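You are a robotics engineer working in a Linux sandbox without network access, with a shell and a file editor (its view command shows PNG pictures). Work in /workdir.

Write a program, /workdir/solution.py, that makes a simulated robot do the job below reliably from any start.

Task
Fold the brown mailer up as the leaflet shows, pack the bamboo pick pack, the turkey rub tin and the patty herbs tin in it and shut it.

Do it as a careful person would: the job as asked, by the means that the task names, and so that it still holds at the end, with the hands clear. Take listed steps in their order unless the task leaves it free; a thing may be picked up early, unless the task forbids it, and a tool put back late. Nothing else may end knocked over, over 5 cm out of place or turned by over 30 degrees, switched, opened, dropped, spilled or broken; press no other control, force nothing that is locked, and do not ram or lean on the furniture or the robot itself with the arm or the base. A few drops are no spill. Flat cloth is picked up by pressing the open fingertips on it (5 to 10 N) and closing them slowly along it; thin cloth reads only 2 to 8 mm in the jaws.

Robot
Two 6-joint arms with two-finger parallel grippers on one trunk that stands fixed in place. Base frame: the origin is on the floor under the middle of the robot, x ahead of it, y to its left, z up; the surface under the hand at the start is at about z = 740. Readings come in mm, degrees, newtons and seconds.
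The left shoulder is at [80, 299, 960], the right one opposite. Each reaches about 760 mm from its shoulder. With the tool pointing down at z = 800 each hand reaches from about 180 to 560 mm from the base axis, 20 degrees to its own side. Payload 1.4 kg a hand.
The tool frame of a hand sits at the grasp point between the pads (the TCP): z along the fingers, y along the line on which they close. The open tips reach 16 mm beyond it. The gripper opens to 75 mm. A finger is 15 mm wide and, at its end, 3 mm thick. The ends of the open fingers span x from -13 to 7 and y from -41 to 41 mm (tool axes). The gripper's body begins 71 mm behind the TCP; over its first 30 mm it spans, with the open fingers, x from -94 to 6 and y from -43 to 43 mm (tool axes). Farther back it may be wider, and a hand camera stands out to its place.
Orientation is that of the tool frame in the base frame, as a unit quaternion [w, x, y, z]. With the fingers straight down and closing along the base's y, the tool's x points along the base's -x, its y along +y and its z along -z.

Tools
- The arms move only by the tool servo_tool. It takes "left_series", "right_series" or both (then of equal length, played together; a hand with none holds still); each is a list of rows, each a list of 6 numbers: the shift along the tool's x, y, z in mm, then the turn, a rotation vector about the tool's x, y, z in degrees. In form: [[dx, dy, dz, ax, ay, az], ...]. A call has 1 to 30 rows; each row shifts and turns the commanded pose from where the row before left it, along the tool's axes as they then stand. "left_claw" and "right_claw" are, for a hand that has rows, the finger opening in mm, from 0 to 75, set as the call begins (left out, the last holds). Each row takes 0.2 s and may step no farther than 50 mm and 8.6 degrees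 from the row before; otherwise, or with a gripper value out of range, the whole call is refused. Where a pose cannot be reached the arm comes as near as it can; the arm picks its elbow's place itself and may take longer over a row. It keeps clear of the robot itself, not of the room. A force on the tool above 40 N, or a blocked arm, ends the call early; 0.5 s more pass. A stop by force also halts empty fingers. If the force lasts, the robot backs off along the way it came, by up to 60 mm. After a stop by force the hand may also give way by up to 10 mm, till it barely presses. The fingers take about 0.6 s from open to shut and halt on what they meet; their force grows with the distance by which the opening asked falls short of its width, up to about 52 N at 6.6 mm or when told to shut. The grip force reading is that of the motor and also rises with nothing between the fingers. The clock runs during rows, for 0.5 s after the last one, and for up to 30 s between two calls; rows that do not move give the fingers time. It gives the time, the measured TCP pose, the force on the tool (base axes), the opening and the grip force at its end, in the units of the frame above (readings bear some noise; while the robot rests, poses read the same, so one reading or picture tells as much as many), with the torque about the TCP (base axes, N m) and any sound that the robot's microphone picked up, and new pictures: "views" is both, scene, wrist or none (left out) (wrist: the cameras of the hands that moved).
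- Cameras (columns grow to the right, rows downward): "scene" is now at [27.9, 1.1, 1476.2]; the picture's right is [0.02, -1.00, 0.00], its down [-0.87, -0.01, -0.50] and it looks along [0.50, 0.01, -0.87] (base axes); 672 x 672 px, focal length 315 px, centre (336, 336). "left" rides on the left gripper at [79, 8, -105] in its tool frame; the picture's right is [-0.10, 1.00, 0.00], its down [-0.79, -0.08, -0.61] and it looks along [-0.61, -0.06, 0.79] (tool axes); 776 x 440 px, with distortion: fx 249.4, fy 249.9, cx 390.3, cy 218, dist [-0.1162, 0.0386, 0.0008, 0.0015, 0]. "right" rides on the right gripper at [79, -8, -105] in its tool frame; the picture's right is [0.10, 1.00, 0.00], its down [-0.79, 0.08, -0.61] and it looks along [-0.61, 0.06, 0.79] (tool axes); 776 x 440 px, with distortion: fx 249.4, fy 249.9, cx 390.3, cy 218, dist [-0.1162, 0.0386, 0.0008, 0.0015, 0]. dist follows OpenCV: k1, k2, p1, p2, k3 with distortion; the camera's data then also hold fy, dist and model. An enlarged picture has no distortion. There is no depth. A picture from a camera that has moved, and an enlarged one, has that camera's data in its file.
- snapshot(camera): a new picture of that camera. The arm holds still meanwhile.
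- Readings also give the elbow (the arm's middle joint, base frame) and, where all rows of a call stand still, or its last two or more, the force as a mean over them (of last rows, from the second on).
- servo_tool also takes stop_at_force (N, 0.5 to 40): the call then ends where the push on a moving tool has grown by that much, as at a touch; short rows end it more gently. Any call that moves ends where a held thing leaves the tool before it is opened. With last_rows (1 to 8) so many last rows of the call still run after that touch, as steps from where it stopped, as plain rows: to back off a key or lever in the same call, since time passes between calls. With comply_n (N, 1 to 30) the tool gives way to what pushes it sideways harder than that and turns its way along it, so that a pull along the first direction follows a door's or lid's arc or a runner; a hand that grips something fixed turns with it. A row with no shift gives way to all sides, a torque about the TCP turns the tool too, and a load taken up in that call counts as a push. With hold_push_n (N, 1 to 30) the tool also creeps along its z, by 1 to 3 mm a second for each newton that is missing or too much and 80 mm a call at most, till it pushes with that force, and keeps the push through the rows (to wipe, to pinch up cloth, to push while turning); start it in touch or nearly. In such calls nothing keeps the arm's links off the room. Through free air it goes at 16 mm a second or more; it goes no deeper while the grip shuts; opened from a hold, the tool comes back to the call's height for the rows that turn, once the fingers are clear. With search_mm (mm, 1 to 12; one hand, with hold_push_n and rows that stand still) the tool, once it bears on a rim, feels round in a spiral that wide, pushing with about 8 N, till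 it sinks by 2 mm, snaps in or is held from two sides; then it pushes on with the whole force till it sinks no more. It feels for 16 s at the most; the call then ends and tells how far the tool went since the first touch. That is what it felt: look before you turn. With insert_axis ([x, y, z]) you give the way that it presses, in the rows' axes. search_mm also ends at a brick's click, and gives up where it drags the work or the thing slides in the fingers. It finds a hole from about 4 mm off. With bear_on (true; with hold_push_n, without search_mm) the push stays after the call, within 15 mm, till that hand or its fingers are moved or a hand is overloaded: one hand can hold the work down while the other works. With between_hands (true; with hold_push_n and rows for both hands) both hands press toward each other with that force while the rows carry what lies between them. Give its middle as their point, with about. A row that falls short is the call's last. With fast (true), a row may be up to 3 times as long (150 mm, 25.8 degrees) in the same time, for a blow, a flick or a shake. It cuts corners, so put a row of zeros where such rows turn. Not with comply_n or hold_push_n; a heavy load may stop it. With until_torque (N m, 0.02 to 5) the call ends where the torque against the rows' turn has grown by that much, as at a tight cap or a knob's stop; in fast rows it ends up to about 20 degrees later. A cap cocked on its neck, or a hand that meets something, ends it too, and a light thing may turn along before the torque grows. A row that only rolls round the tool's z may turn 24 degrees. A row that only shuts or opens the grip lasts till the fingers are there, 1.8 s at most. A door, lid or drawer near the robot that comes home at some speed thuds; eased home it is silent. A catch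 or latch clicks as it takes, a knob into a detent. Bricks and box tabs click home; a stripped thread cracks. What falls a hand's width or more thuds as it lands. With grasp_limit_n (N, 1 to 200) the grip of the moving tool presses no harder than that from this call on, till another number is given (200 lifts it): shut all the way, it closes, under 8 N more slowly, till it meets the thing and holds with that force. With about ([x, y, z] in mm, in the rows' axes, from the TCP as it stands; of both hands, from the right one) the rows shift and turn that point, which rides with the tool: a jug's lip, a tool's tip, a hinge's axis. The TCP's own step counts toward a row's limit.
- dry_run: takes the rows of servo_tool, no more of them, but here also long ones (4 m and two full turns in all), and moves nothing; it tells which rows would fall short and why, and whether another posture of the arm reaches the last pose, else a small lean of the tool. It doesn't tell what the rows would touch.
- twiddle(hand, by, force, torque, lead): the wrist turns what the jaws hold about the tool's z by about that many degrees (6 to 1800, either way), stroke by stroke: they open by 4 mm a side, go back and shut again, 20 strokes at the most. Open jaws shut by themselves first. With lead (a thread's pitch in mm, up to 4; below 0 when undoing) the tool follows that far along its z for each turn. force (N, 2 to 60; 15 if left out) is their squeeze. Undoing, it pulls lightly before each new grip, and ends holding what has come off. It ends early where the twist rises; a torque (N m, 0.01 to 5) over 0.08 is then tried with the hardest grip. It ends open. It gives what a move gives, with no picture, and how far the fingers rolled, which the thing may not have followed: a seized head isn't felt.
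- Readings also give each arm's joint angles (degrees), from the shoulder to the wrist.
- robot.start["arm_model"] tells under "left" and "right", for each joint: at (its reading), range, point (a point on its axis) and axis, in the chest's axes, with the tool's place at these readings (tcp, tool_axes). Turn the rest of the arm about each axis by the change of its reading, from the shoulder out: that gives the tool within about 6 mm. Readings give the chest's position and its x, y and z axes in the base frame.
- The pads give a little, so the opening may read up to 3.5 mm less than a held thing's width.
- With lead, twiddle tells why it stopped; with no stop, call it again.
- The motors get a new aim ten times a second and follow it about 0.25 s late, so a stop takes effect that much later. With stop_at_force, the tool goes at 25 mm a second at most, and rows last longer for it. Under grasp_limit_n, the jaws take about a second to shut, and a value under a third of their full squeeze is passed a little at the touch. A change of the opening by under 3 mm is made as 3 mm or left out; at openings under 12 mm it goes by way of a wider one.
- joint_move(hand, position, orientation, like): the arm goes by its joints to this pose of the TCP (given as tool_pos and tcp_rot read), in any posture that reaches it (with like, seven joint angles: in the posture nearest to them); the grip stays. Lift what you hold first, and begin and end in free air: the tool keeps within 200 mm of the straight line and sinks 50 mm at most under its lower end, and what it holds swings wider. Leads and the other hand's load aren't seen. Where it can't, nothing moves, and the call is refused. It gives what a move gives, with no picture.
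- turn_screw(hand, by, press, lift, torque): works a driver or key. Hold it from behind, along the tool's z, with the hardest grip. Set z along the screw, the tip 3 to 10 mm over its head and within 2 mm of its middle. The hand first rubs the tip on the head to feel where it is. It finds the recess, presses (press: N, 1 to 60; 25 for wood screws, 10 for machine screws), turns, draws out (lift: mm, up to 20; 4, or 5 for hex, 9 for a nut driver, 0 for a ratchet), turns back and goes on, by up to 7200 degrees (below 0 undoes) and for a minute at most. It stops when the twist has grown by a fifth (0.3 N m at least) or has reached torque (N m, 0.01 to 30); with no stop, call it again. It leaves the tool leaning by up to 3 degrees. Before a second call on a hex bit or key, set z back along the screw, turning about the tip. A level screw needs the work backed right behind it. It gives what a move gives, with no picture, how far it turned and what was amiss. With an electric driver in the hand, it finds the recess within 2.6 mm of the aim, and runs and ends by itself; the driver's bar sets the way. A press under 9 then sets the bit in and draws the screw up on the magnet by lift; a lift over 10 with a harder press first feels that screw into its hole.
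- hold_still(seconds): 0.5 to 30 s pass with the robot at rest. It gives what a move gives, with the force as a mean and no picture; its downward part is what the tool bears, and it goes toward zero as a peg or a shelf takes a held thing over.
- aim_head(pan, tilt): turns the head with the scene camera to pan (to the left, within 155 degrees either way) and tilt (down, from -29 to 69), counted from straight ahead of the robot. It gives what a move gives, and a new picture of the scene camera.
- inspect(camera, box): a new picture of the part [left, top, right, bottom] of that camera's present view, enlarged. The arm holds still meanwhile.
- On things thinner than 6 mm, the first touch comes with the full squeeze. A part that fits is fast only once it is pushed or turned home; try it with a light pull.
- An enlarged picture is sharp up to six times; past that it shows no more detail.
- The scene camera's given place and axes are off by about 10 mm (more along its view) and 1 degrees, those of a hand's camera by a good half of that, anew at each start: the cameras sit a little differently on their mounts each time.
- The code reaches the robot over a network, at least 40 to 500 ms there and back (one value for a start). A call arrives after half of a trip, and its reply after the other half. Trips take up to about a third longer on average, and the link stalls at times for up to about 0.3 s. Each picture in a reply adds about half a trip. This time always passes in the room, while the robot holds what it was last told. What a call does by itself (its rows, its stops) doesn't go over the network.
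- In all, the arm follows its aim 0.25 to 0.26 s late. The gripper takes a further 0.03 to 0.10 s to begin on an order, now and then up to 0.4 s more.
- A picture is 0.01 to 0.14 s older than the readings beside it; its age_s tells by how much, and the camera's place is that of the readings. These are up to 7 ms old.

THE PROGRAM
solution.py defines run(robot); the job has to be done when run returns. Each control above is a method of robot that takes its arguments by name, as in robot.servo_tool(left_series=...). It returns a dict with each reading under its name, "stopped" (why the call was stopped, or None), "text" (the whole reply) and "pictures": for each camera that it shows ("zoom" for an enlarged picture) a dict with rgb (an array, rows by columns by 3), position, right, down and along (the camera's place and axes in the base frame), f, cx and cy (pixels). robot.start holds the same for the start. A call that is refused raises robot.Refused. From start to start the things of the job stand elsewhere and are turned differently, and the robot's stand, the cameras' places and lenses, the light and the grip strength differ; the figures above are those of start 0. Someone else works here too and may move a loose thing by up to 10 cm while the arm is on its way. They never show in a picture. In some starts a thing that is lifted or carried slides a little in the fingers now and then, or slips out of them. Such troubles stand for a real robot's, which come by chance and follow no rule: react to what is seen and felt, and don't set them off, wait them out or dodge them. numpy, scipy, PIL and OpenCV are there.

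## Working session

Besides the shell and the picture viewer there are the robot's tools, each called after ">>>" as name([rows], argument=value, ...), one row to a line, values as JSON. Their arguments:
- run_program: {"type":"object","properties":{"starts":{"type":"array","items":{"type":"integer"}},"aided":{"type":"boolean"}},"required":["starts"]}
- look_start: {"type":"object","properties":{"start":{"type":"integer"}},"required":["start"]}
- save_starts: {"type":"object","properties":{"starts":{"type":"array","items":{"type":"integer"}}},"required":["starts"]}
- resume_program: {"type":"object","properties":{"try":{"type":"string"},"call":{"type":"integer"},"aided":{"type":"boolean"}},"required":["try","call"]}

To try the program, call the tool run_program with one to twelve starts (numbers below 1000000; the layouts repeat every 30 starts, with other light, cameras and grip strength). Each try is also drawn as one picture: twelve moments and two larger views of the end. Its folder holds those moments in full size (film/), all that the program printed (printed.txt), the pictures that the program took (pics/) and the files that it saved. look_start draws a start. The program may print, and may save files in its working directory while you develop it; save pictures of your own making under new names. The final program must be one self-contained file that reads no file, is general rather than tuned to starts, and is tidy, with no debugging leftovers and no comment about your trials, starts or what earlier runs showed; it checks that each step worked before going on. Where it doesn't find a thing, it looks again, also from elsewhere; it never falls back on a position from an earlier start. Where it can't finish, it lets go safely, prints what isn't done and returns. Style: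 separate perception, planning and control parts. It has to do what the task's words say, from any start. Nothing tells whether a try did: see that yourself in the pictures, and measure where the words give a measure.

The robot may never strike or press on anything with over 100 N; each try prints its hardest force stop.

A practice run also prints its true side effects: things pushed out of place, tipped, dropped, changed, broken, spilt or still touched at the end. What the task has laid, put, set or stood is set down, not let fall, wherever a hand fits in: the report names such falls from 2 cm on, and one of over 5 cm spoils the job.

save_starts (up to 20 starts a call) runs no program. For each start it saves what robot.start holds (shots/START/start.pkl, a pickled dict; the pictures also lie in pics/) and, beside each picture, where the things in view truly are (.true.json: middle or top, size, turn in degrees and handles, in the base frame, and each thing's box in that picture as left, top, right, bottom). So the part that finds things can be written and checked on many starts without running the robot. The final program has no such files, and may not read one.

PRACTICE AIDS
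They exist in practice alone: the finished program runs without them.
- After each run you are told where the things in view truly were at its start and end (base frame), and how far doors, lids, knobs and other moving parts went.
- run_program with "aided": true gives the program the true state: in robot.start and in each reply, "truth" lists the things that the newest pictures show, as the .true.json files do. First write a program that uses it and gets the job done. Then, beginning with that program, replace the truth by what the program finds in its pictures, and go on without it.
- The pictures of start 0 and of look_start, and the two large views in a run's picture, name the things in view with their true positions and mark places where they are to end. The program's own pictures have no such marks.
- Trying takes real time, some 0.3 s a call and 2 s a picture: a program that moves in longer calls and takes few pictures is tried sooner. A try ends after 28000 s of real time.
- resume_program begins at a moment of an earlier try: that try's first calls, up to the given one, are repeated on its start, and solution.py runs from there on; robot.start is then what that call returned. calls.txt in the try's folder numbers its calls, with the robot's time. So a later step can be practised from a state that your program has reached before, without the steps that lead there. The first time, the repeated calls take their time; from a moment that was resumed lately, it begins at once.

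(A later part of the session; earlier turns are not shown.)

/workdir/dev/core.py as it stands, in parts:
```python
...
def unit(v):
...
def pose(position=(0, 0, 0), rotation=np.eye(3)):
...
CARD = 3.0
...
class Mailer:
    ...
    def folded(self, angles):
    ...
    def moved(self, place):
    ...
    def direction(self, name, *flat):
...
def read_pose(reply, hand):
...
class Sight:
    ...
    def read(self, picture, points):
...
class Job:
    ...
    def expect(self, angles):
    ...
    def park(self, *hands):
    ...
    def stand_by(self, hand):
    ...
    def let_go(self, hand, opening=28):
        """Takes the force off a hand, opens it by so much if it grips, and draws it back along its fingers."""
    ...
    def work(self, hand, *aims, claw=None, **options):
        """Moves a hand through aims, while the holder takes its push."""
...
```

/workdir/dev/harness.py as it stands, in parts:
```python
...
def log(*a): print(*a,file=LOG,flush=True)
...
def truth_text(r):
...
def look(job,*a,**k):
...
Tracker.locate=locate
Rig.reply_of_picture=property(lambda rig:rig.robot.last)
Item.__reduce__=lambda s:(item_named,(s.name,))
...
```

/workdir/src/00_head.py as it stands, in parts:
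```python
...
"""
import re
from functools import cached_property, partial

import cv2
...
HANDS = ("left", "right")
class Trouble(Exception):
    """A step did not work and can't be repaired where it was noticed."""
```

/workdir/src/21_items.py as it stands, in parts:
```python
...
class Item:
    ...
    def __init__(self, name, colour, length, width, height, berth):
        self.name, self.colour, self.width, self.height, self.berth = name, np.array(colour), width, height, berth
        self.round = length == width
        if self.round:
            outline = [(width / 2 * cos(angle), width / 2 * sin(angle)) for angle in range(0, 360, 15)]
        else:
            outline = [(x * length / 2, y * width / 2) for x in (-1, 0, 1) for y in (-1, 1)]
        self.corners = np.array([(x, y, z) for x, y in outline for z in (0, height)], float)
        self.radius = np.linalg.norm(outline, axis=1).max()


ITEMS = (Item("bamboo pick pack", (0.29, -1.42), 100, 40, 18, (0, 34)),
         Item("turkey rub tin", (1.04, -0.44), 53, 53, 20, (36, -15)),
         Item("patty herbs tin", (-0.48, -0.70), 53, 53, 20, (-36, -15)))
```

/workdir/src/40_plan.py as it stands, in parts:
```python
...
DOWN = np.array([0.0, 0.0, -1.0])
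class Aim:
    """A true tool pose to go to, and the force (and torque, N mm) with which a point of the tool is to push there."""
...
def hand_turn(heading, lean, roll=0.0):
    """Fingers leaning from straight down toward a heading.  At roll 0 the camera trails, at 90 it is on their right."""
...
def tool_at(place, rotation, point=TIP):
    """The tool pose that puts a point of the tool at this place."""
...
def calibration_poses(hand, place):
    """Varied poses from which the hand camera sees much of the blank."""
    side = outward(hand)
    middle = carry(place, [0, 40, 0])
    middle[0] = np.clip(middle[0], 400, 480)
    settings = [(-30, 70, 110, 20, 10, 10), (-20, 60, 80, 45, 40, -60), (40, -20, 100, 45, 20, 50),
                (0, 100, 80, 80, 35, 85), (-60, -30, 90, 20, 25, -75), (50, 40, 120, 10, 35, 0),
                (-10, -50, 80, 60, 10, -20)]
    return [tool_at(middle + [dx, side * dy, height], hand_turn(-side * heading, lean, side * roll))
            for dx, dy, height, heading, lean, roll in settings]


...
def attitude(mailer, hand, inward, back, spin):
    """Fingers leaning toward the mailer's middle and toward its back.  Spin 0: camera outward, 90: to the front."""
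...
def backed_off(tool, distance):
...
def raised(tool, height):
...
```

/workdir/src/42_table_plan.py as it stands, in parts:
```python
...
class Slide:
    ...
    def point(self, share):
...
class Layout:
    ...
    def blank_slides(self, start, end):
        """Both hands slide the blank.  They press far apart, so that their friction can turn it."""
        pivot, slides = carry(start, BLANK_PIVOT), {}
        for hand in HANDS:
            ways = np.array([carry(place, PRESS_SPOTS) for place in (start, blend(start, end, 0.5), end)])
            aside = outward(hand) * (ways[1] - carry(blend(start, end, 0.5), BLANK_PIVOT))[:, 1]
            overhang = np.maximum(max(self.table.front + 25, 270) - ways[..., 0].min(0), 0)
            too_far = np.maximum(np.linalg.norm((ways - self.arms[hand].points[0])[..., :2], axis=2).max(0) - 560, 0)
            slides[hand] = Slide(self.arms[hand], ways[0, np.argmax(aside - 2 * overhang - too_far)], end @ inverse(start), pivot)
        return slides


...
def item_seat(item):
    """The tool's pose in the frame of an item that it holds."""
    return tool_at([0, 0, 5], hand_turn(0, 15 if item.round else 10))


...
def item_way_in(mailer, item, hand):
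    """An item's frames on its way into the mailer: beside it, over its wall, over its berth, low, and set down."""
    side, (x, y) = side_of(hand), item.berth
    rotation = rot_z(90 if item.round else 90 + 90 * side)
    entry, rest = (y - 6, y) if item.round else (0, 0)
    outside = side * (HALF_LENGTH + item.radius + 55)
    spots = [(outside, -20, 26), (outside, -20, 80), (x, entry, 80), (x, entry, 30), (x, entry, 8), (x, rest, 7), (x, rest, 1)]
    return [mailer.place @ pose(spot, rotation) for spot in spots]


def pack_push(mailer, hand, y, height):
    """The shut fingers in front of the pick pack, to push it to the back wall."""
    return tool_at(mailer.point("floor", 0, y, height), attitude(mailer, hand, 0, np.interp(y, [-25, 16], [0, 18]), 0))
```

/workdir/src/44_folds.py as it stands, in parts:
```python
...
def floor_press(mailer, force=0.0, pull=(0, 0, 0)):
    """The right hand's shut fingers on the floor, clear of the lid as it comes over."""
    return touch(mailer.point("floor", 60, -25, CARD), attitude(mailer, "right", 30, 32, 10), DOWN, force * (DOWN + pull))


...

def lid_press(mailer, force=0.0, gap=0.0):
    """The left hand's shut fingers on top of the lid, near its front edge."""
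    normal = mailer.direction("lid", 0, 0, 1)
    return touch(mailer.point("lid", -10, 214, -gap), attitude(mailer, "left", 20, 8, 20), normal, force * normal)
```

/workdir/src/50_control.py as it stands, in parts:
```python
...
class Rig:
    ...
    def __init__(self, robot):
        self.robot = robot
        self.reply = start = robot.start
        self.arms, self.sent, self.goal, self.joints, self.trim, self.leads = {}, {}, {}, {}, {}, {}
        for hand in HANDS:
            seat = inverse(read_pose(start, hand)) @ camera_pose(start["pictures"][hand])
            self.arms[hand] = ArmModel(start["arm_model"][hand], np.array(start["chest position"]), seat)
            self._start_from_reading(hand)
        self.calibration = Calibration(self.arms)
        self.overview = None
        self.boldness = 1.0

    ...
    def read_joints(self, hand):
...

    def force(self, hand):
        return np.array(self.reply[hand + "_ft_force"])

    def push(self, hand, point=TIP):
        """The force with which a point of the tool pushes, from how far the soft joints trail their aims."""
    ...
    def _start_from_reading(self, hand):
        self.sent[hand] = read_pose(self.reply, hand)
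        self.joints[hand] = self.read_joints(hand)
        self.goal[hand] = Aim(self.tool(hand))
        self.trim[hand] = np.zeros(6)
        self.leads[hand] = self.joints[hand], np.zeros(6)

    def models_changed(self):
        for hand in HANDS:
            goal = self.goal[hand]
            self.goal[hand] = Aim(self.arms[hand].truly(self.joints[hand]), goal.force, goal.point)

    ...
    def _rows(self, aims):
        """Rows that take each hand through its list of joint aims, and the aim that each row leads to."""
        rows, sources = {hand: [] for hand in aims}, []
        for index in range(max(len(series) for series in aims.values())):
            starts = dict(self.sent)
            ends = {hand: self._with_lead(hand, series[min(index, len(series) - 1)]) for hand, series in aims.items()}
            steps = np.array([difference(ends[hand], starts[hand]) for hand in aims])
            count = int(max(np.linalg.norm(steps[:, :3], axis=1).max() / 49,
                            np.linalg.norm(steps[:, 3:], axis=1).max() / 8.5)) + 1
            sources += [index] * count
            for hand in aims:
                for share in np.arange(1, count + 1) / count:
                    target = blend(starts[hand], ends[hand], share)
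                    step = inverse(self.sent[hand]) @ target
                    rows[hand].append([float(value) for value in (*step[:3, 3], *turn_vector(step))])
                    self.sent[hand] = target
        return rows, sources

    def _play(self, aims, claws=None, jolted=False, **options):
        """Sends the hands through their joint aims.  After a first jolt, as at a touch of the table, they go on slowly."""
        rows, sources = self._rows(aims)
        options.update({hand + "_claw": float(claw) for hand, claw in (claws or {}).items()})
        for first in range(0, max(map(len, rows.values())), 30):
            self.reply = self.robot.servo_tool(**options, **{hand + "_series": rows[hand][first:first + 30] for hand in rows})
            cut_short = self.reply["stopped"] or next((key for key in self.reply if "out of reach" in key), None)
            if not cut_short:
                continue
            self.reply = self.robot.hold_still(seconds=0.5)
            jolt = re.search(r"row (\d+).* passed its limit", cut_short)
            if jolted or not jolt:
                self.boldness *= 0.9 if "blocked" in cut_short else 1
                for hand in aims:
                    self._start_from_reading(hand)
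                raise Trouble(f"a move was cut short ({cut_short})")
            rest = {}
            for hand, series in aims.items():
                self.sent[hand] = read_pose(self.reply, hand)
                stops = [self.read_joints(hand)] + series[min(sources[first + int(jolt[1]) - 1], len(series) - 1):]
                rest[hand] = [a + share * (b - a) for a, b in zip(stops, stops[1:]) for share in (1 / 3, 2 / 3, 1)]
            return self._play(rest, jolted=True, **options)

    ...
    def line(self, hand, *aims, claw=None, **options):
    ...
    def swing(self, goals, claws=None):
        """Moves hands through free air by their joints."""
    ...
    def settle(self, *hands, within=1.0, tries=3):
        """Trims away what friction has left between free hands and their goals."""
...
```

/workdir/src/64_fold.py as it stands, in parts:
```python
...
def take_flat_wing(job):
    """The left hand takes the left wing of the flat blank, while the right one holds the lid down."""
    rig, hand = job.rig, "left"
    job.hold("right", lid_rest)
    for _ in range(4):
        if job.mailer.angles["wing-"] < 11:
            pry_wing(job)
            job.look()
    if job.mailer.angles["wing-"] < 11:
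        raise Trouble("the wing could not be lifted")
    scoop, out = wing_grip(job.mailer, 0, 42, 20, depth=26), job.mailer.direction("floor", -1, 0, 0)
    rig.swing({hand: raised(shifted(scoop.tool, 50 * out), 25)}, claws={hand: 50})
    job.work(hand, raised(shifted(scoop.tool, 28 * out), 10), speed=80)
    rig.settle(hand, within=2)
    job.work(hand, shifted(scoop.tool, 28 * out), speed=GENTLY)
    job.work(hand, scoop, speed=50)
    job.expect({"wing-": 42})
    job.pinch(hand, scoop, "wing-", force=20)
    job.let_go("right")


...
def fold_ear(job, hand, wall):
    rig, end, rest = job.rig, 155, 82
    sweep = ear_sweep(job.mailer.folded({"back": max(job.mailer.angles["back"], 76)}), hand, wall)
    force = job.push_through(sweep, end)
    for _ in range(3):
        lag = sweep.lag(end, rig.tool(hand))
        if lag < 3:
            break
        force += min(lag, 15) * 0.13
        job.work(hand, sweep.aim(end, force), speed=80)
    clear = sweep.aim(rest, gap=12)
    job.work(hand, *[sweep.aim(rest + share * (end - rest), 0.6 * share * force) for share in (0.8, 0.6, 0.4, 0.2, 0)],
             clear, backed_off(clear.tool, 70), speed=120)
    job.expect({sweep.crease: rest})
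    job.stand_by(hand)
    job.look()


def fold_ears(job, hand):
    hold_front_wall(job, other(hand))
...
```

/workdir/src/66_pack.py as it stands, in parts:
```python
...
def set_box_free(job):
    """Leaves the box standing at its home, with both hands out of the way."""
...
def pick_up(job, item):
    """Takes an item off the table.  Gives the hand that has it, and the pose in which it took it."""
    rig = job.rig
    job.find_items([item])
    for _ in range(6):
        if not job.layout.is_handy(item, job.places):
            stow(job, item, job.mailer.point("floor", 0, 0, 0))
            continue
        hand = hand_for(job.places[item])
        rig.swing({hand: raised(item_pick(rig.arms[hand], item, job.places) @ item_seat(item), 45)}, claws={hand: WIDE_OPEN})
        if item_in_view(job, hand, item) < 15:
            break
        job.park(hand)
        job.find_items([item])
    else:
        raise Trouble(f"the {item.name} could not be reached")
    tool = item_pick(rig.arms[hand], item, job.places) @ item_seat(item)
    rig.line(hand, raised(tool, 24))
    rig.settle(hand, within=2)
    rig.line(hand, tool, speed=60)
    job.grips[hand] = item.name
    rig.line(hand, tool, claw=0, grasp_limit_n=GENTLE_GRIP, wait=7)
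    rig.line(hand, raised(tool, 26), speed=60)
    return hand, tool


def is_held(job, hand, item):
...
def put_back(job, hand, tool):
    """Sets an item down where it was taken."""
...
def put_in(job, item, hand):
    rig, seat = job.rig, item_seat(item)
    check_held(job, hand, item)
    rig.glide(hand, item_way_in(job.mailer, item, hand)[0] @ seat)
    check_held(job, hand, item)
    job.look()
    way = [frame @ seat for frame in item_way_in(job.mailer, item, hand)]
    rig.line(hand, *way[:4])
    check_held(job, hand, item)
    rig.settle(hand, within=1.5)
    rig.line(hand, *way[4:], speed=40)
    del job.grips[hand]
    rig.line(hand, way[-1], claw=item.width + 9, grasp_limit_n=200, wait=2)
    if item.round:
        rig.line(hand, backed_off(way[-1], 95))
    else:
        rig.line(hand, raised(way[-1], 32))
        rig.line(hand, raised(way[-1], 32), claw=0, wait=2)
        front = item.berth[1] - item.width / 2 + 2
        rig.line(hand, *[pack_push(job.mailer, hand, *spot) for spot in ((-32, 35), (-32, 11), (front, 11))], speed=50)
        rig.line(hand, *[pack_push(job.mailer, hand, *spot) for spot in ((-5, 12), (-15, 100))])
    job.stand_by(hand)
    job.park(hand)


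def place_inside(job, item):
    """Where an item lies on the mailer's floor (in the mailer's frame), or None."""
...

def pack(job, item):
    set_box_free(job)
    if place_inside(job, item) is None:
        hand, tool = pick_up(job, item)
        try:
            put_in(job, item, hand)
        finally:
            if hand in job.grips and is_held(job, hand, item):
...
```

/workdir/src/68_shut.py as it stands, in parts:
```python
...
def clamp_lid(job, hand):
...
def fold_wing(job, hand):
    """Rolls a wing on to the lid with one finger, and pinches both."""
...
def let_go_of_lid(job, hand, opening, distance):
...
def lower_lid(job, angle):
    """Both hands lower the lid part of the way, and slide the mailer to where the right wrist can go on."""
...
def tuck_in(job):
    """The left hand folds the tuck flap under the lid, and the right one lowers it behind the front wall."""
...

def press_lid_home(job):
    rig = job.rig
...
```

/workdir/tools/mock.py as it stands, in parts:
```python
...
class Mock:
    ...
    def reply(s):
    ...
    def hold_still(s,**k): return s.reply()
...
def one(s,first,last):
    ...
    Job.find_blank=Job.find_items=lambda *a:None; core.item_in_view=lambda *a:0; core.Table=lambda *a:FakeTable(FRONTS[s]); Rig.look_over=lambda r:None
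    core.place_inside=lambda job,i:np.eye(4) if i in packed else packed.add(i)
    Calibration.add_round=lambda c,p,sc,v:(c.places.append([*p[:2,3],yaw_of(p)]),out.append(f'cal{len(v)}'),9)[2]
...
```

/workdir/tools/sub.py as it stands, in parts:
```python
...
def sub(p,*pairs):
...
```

```bash
cd /workdir/tools; cat > /tmp/e1.py <<'E'
from sub import sub
sub('src/50_control.py',
'''    def models_changed(self):''',
'''    def _command_reading(self, hand):
        """Makes the pose in which a hand stands its command; a call that is cut short leaves the command elsewhere."""
        reading, self.sent[hand] = self.reply, read_pose(self.reply, hand)
        with suppress(self.robot.Refused):
            self.reply = self.robot.joint_move(hand=hand, position=reading[hand + "_tool_pos"],
                                               orientation=reading[hand + "_tcp_rot"], like=reading[hand + "_joint angles"])

    def models_changed(self):''',
'''        self.sent[hand] = read_pose(self.reply, hand)
        self.joints[hand] = self.read_joints(hand)
''','''        self.joints[hand] = self.read_joints(hand)
''',
'''            self._start_from_reading(hand)
        self.calibration''','''            self.sent[hand] = read_pose(start, hand)
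            self._start_from_reading(hand)
        self.calibration''',
'''            self.reply = self.robot.hold_still(seconds=0.5)
''','',
'''                for hand in aims:
                    self._start_from_reading(hand)
''','''                for hand in HANDS:
                    self._command_reading(hand)
                    self._start_from_reading(hand)
''',
'''                self.sent[hand] = read_pose(self.reply, hand)
                stops =''','''                self._command_reading(hand)
                stops =''',
'''    def force(self, hand):
        return np.array(self.reply[hand + "_ft_force"])

''','')
sub('src/00_head.py','import re\n','import re\nfrom contextlib import suppress\n')
sub('src/44_folds.py','attitude(mailer, "right", 30, 32, 10)','attitude(mailer, "right", 33, 20, 10)',
'''def lid_press(mailer''','''def jog(mailer, y, height=35):
    """The left hand's shut fingers behind the mailer."""
    return tool_at(mailer.point("floor", 0, y, height), attitude(mailer, "left", 45, -8, 0))


def lid_press(mailer''')
sub('src/40_plan.py','''    middle[0] = np.clip(middle[0], 400, 480)
''','''    middle[:2] = np.clip(middle[0], 400, 480), side * max(side * middle[1], -50)
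''')
sub('src/21_items.py','(36, -15)','(36, -12)','(-36, -15)','(-36, -12)',
'''        self.radius = np.linalg.norm(outline, axis=1).max()
''','''        self.radius = np.linalg.norm(outline, axis=1).max()

    def is_berthed(self, place):
        """Whether it lies clear of where the wings and the tuck flap come down, and of the other items' berths."""
        return np.all(np.abs(place[:2, 3] - self.berth) < ([9, 6] if self.round else [25, 4]))
''')
sub('src/42_table_plan.py','hand_turn(0, 15 if item.round else 10)','hand_turn(0, 20 if item.round else 10)',
'(y - 6, y) if item.round','(y - 8, y + 3) if item.round')
s=open('/workdir/src/42_table_plan.py').read()
s=s[:s.index('def pack_push')]+'''def reach_in(mailer, hand, x, y, height, force=(0, 0, 0)):
    """The shut fingers inside the mailer."""
    rotation = attitude(mailer, hand, 10, np.interp(y, [-25, 16], [0, 18]), 0)
    return Aim(tool_at(mailer.point("floor", x, y, height), rotation), mailer.direction("floor", *force))


def nudge(mailer, hand, item, place):
    """The way of the shut fingers that bring an item to its berth: a tin by its top, the pack from the front."""
    start, end = place[:2, 3], np.array(item.berth, float)
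    if item.round:
        top, drag = CARD + item.height, 1.5 * unit([*(end - start), 0]) + 3 * DOWN
        spots = [(*start, top + 8), (*start, top - 2, 3 * DOWN), (*end, top - 2, drag), (*end, top + 5)]
    else:
        before, front = max(start[1] - item.width / 2 - 13, -36), end[1] - item.width / 2 + 2
        spots = [(start[0], before, 35), (start[0], before, 11), (start[0], front, 11), (start[0], front - 20, 14)]
    return [reach_in(mailer, hand, *spot) for spot in [(*spots[0][:2], 100), *spots, (spots[-1][0], -15, 100)]]


'''
open('/workdir/src/42_table_plan.py','w').write(s)
s=open('/workdir/src/66_pack.py').read()
a=s.index("    if item.round:\n        rig.line(hand, backed_off(way[-1], 95))"); b=s.index("    job.stand_by(hand)\n    job.park(hand)\n\n\ndef place_inside")
s=s[:a]+"    rig.line(hand, backed_off(way[-1], 100))\n"+s[b:]
s=s[:s.index('def pack(job')]+'''def bring_to_berth(job, item, place):
    hand = "left" if place[0, 3] < -10 else "right"
    way = nudge(job.mailer, hand, item, place)
    job.stand_by(hand)
    job.rig.swing({hand: way[0].tool}, claws={hand: 0})
    job.rig.line(hand, way[1])
    job.rig.settle(hand, within=2)
    job.rig.line(hand, *way[2:-1], speed=50)
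    job.rig.line(hand, way[-1])
    job.stand_by(hand)
    job.park(hand)


def pack(job, item):
    set_box_free(job)
    if place_inside(job, item) is None:
        hand, tool = pick_up(job, item)
        try:
            put_in(job, item, hand)
        finally:
            if hand in job.grips and is_held(job, hand, item):
                put_back(job, hand, tool)
    for nudges_left in (2, 1, 0):
        job.look()
        place = place_inside(job, item)
        if place is None:
            raise Trouble(f"the {item.name} is not seen in the mailer")
        if item.is_berthed(place) or not nudges_left:
            break
        bring_to_berth(job, item, place)
    job.places.pop(item, None)


'''
open('/workdir/src/66_pack.py','w').write(s)
sub('src/64_fold.py','for _ in range(4):\n        if job.mailer.angles["wing-"] < 11','for _ in range(6):\n        if job.mailer.angles["wing-"] < 11')
s=open('/workdir/src/68_shut.py').read()
s=s[:s.index('def press_lid_home')]+'''def hand_lid_over(job):
    """The left hand comes on top of the lid, and the right one lets go of it."""
    job.work("left", raised(job.rig.goal["left"].tool, 55), lid_press(job.mailer, gap=15), lid_press(job.mailer, 2), speed=90)
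    job.holder = None
    job.let_go("right", opening=11)
    job.stand_by("right")
    job.expect({"wing+": 102})
    job.look()


def press_lid_home(job):
    rig, mailer = job.rig, job.mailer
    presses = [(max(angle, mailer.angles["lid"]), force) for angle, force in ((75, 4), (83, 5), (90, 7), (90, 12))]
    rig.line("left", *[lid_press(mailer.folded({"lid": angle}), force) for angle, force in presses], speed=50, wait=3)
    job.expect({"lid": 90, "tuck": 90, "wing+": 100, "wing-": 100})
    rig.line("left", lid_press(job.mailer), lid_press(job.mailer, gap=50), speed=80)
    job.stand_by("left")
    job.look()


def jog_mailer(job):
    """Gives the mailer a few short pushes from behind, so that a tin which has crept under the tuck flap slides back."""
    rig, mailer = job.rig, job.mailer
    rig.swing({"left": jog(mailer, 85, 125)}, claws={"left": 0})
    rig.line("left", jog(mailer, 85))
    rig.line("left", *[jog(mailer, y) for y in (48, 75, 36, 63, 24, 51)], speed=200)
    rig.line("left", jog(mailer, 51, 125))
    job.mailer = mailer.moved(mailer.place @ pose([0, -38, 0]))
    job.stand_by("left")
    job.look()


def fold_lid_down(job):
    set_box_free(job)
    clamp_lid(job, "left")
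    job.stand_by("right")
    fold_wing(job, "right")
    let_go_of_lid(job, "left", 30, 95)
    fold_wing(job, "left")
    lower_lid(job, 53)
    let_go_of_lid(job, "left", 18, 60)
    job.expect({"wing-": 102})
    job.look()
    tuck_in(job)
    hand_lid_over(job)
    press_lid_home(job)


def shut(job):
    if job.mailer.angles["lid"] < 60:
        fold_lid_down(job)
    for _ in range(2):
        if job.mailer.angles["lid"] < 86:
            jog_mailer(job)
            job.rig.swing({"left": lid_press(job.mailer, gap=50).tool})
            press_lid_home(job)
    job.park(*HANDS)
    if job.mailer.angles["lid"] < 86:
        raise Trouble("the lid doesn't stay shut")


'''
open('/workdir/src/68_shut.py','w').write(s)
E
PYTHONPATH=. python3 /tmp/e1.py; cd ..; python3 - <<'E'
s=open('tools/mock.py').read()
s=s.replace("core.place_inside=lambda job,i:np.eye(4) if i in packed else packed.add(i)","seq={i:[None,pose([i.berth[0]+15*i.round,-22*i.round,0])] for i in ITEMS}; core.place_inside=lambda job,i:seq[i].pop(0) if seq[i] else pose([*i.berth,0])")
open('tools/mock.py','w').write(s)
s=open('dev/harness.py').read()
s=s.replace("Rig.reply_of_picture","inside0=core.place_inside\ndef inside(job,item):\n    p=inside0(job,item); log('inside',item.name[:3],None if p is None else p[:2,3],truth_text(job.rig.robot.last)); return p\ncore.place_inside=inside\nRig.reply_of_picture")
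open('dev/harness.py','w').write(s)
E
python3 tools/build.py; python3 tools/mock.py 0,6,14,28 0 12 | cut -c1-150; cat tools/mock_check.py | head -30; CHECK=1 CL=6 python3 tools/mock.py 0,14 0 12 | cut -c1-170 | head -60
```

```text
0 607 s 310 calls cal14 i[ 325. -416.] i[325. 388.] B[349.  36.]-144 B[315.   0.]-90 B[330.   0.]-90 cal14
6 604 s 308 calls cal13 i[ 455. -416.] i[510. 388.] i[418. 388.] B[325.  -0.]-90 B[355.   0.]-90 cal14
14 593 s 300 calls cal12 i[510. 388.] i[426. 388.] i[ 455. -416.] B[425.   0.]-90 cal14
28 594 s 300 calls cal12 i[510. 388.] i[325. 388.] B[399. -27.]-54 B[390.   0.]-90 cal14
# clearance checks along mocked moves; CL=limit (mm), DRAW=call,call,.. -> /tmp/a.png
import vis
LIM=float(os.environ.get('CL',6)); DRAW=[int(v) for v in os.environ.get('DRAW','').split(',') if v]; IMS=[]
LAST=[None]; frame0=Mailer.frame; aim0=Aim.__init__
def frame(s,n): LAST[0]=s; return frame0(s,n)
def aim_init(s,*a,**k): aim0(s,*a,**k); s.state=LAST[0]
Mailer.frame=frame; Aim.__init__=aim_init
follow0=Rig.follow; swing0=Rig.swing
def where():
    return '>'.join(f'{f.name}:{f.lineno}' for f in traceback.extract_stack() if ('solution' in f.filename or f.filename.endswith('core.py') or 'steps' in f.filename) and f.name not in('work','line','carry_out','run'))[-60:]
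def check(rig,samples,claws):
    keep=LAST[0]; worst={}; ws={h:(claws or {}).get(h,m.w[h]) for h in HANDS}; q=dict(rig.joints); gap=1e9; marg=99
    for tools,state in samples:
        for h,T in tools.items():
            r=rig.arms[h].solve(T,q[h]); q[h]=q[h] if r is None else r; marg=min(marg,rig.arms[h].margin(q[h]))
            for k,v in vis.clear(T,ws[h],state,h,LIM,tipz=-3).items():
                if h==m.job.holder and k in('floor','table') or k==m.job.grips.get(h): continue
                if '@' not in k and v[0]<worst.get((h[0],k),(99,))[0]: worst[h[0],k]=v[:2]
            P=carry(T,vis.hand_cloud(ws[h],h)[0]); d=np.hypot(np.maximum(P[:,0]-135,0),np.maximum(np.abs(P[:,2]-880)-15,0)).min()
            if d<25 and d<worst.get((h[0],'plate'),(99,))[0]: worst[h[0],'plate']=(round(d),'')
        gap=min(gap,vis.hands_gap(rig.arms,q,ws))
    txt=' '.join(f'{h}:{k}={v[0]:.0f}{v[1]}' for (h,k),v in worst.items())+(f' GAP={gap:.0f}' if gap<25 else '')+(f' JOINT={marg:.0f}{[q[h].round().tolist() for h in tools]}' if marg<8 else '')
    if txt or os.environ.get('ALL'): print(rig.robot.n+1,where(),txt)
    if rig.robot.n+1 in DRAW:
        tools,state=samples[-1]; IMS.append(vis.draw(state,[(rig.arms[h].truly(q[h]),ws[h],h) for h in HANDS])); cv2.imwrite('/tmp/a.png',np.vstack(IMS))
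    LAST[0]=keep
def mix(a,b,t): return Mailer(blend(a.place,b.place,t),{k:a.angles[k]+t*(b.angles[k]-a.angles[k]) for k in a.angles})
def follow(rig,paths,speed=120,claws=None,**k):
    hs=[h for h in paths if h!=m.job.holder] or list(paths); h=hs[0]; prev={g:rig.goal[g].tool for g in paths}; ps=None; samples=[]
    for i in range(max(map(len,paths.values()))):
116 fold_long_walls:2126>raise_back_wall:2052 r:lid=-1rail r:tuck=-1rail r:wing+=6rail
117 fold_long_walls:2126>raise_back_wall:2056 r:lid=5rail
118 fold_long_walls:2126>raise_back_wall:2059>let_go:1841 r:lid=5rail
119 fold_long_walls:2126>raise_back_wall:2059>let_go:1846 r:lid=0rail r:tuck=1rail
120 fold_long_walls:2126>raise_back_wall:2060  JOINT=8[[-25.0, 23.0, 107.0, 52.0, 52.0, -110.0]]
139 fold_ears:2193>fold_ear:2169>push_through:1910 l:front_ear-=3f+
140 fold_ears:2193>fold_ear:2169>push_through:1912 l:front_ear-=-1f+ l:wing-=-2f+
141 fold_ears:2193>fold_ear:2177 l:front_ear-=5f- l:wing-=-2f+
144 fold_ears:2193>fold_ear:2169>push_through:1910 l:back_ear-=5f-
145 fold_ears:2193>fold_ear:2169>push_through:1912 l:back_ear-=3f+ l:front_ear-=1f-
146 fold_ears:2193>fold_ear:2177 l:back_ear-=3f+ l:front_ear-=-1f-
158 fold_ears:2193>fold_ear:2169>push_through:1910 r:front_ear+=3f-
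159 fold_ears:2193>fold_ear:2169>push_through:1912 r:front_ear+=-1f-
160 fold_ears:2193>fold_ear:2177 r:front_ear+=5f+
163 fold_ears:2193>fold_ear:2169>push_through:1910 r:back_ear+=5f+
164 fold_ears:2193>fold_ear:2169>push_through:1912 r:back_ear+=3f- r:front_ear+=1f+
165 fold_ears:2193>fold_ear:2177 r:back_ear+=3f- r:front_ear+=-1f+
172 fold_side:2274>roll_side_wall:2244 r:inner+=2f+
173 fold_side:2274>roll_side_wall:2245 r:inner+=-2f+
177 fold_side:2274>roll_side_wall:2249>press_tabs_home:2230 r:back_ear+=4f- r:front_ear+=3f-
178 fold_side:2274>roll_side_wall:2249>press_tabs_home:2232 r:back_ear+=4f- r:front_ear+=-1f-
179 fold_side:2274>roll_side_wall:2249>press_tabs_home:2232 r:back_ear+=3f- r:front_ear+=-1f-
196 fold_side:2274>roll_side_wall:2244 l:inner-=2f-
197 fold_side:2274>roll_side_wall:2245 l:inner-=-2f-
201 fold_side:2274>roll_side_wall:2249>press_tabs_home:2230 l:back_ear-=4f+ l:front_ear-=3f+
202 fold_side:2274>roll_side_wall:2249>press_tabs_home:2232 l:back_ear-=4f+ l:front_ear-=-1f+
203 fold_side:2274>roll_side_wall:2249>press_tabs_home:2232 l:back_ear-=3f+ l:front_ear-=-1f+
227 pack:2398>bring_to_berth:2376 r:front=5f+
240 pack:2387>put_in:2354 l:rim+=6f- l:inner+=4f-
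260 pack:2387>put_in:2354 l:rim-=6f+ l:inner-=4f+
273 shut:2523>fold_lid_down:2507>clamp_lid:2413  JOINT=7[[-2.0, 55.0, 60.0, 81.0, 20.0, -95.0]]
275 shut:2523>fold_lid_down:2507>clamp_lid:2418>pinch:1900 l:wing-=-2f-
276 shut:2523>fold_lid_down:2507>clamp_lid:2420 l:wing-=-2f-
279 shut:2523>fold_lid_down:2509>fold_wing:2431 l:wing-=-2f- r:wing+=0f+
280 shut:2523>fold_lid_down:2509>fold_wing:2432 r:wing+=-2f+ l:wing-=-2f-
281 shut:2523>fold_lid_down:2509>fold_wing:2434 r:wing+=6rail l:wing-=-2f-
282 shut:2523>fold_lid_down:2509>fold_wing:2435>pinch:1900 r:wing+=-2f- l:wing-=-2f-
283 shut:2523>fold_lid_down:2509>fold_wing:2437 r:wing+=-0f- l:wing-=-2f-
284 shut:2523>fold_lid_down:2510>let_go_of_lid:2444 l:wing-=-2f- r:wing+=-0f-
285 shut:2523>fold_lid_down:2510>let_go_of_lid:2446 l:wing-=5f- r:wing+=-0f-
286 shut:2523>fold_lid_down:2510>let_go_of_lid:2447 r:wing+=-1f+
288 shut:2523>fold_lid_down:2511>fold_wing:2431 r:wing+=-1f+ l:wing-=3f-
289 shut:2523>fold_lid_down:2511>fold_wing:2432 l:wing-=0f- r:wing+=-1f+
290 shut:2523>fold_lid_down:2511>fold_wing:2434 r:wing+=-1f+
291 shut:2523>fold_lid_down:2511>fold_wing:2435>pinch:1900 l:wing-=-2f- r:wing+=-1f+
292 shut:2523>fold_lid_down:2511>fold_wing:2437 l:wing-=-2f- r:wing+=-1f+
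293 shut:2523>fold_lid_down:2512>lower_lid:2455 l:wing-=-1f- r:wing+=-1f+
294 shut:2523>fold_lid_down:2513>let_go_of_lid:2444 l:wing-=-1f- r:wing+=-1f+
295 shut:2523>fold_lid_down:2513>let_go_of_lid:2446 l:wing-=6f- r:wing+=-1f+
296 shut:2523>fold_lid_down:2513>let_go_of_lid:2447 r:wing+=-1f+
298 shut:2523>fold_lid_down:2516>tuck_in:2463>push_through:1910 r:wing+=-1f+
299 shut:2523>fold_lid_down:2516>tuck_in:2463>push_through:1912 r:wing+=-1f+ r:tuck=4f+
300 shut:2523>fold_lid_down:2516>tuck_in:2466 r:tuck=4f+ r:wing+=-1f+
301 shut:2523>fold_lid_down:2516>tuck_in:2469 r:tuck=5f+ r:wing+=-1f+
302 shut:2523>fold_lid_down:2517>hand_lid_over:2475 r:tuck=6f+ r:wing+=-1f+
303 shut:2523>fold_lid_down:2517>hand_lid_over:2477>let_go:1841 r:tuck=6f+ r:wing+=-1f+
304 shut:2523>fold_lid_down:2517>hand_lid_over:2477>let_go:1843 r:lid=6f- r:tuck=5f+ r:wing+=4f+
305 shut:2523>fold_lid_down:2517>hand_lid_over:2477>let_go:1846 r:lid=6f- r:tuck=5f+ r:wing+=4f+
0 607 s 310 calls cal14 i[ 325. -416.] i[325. 388.] B[349.  36.]-144 B[315.   0.]-90 B[330.   0.]-90 cal14
50 make_room:1984>slide:1856 r:outer+=-1f- r:inner+=-2f- r:wing+=-2f- r:front=2f+ r:lid=-1f- r:tuck=-2f+ r:front_ear+=-0f- r:rim+=-1f-
```

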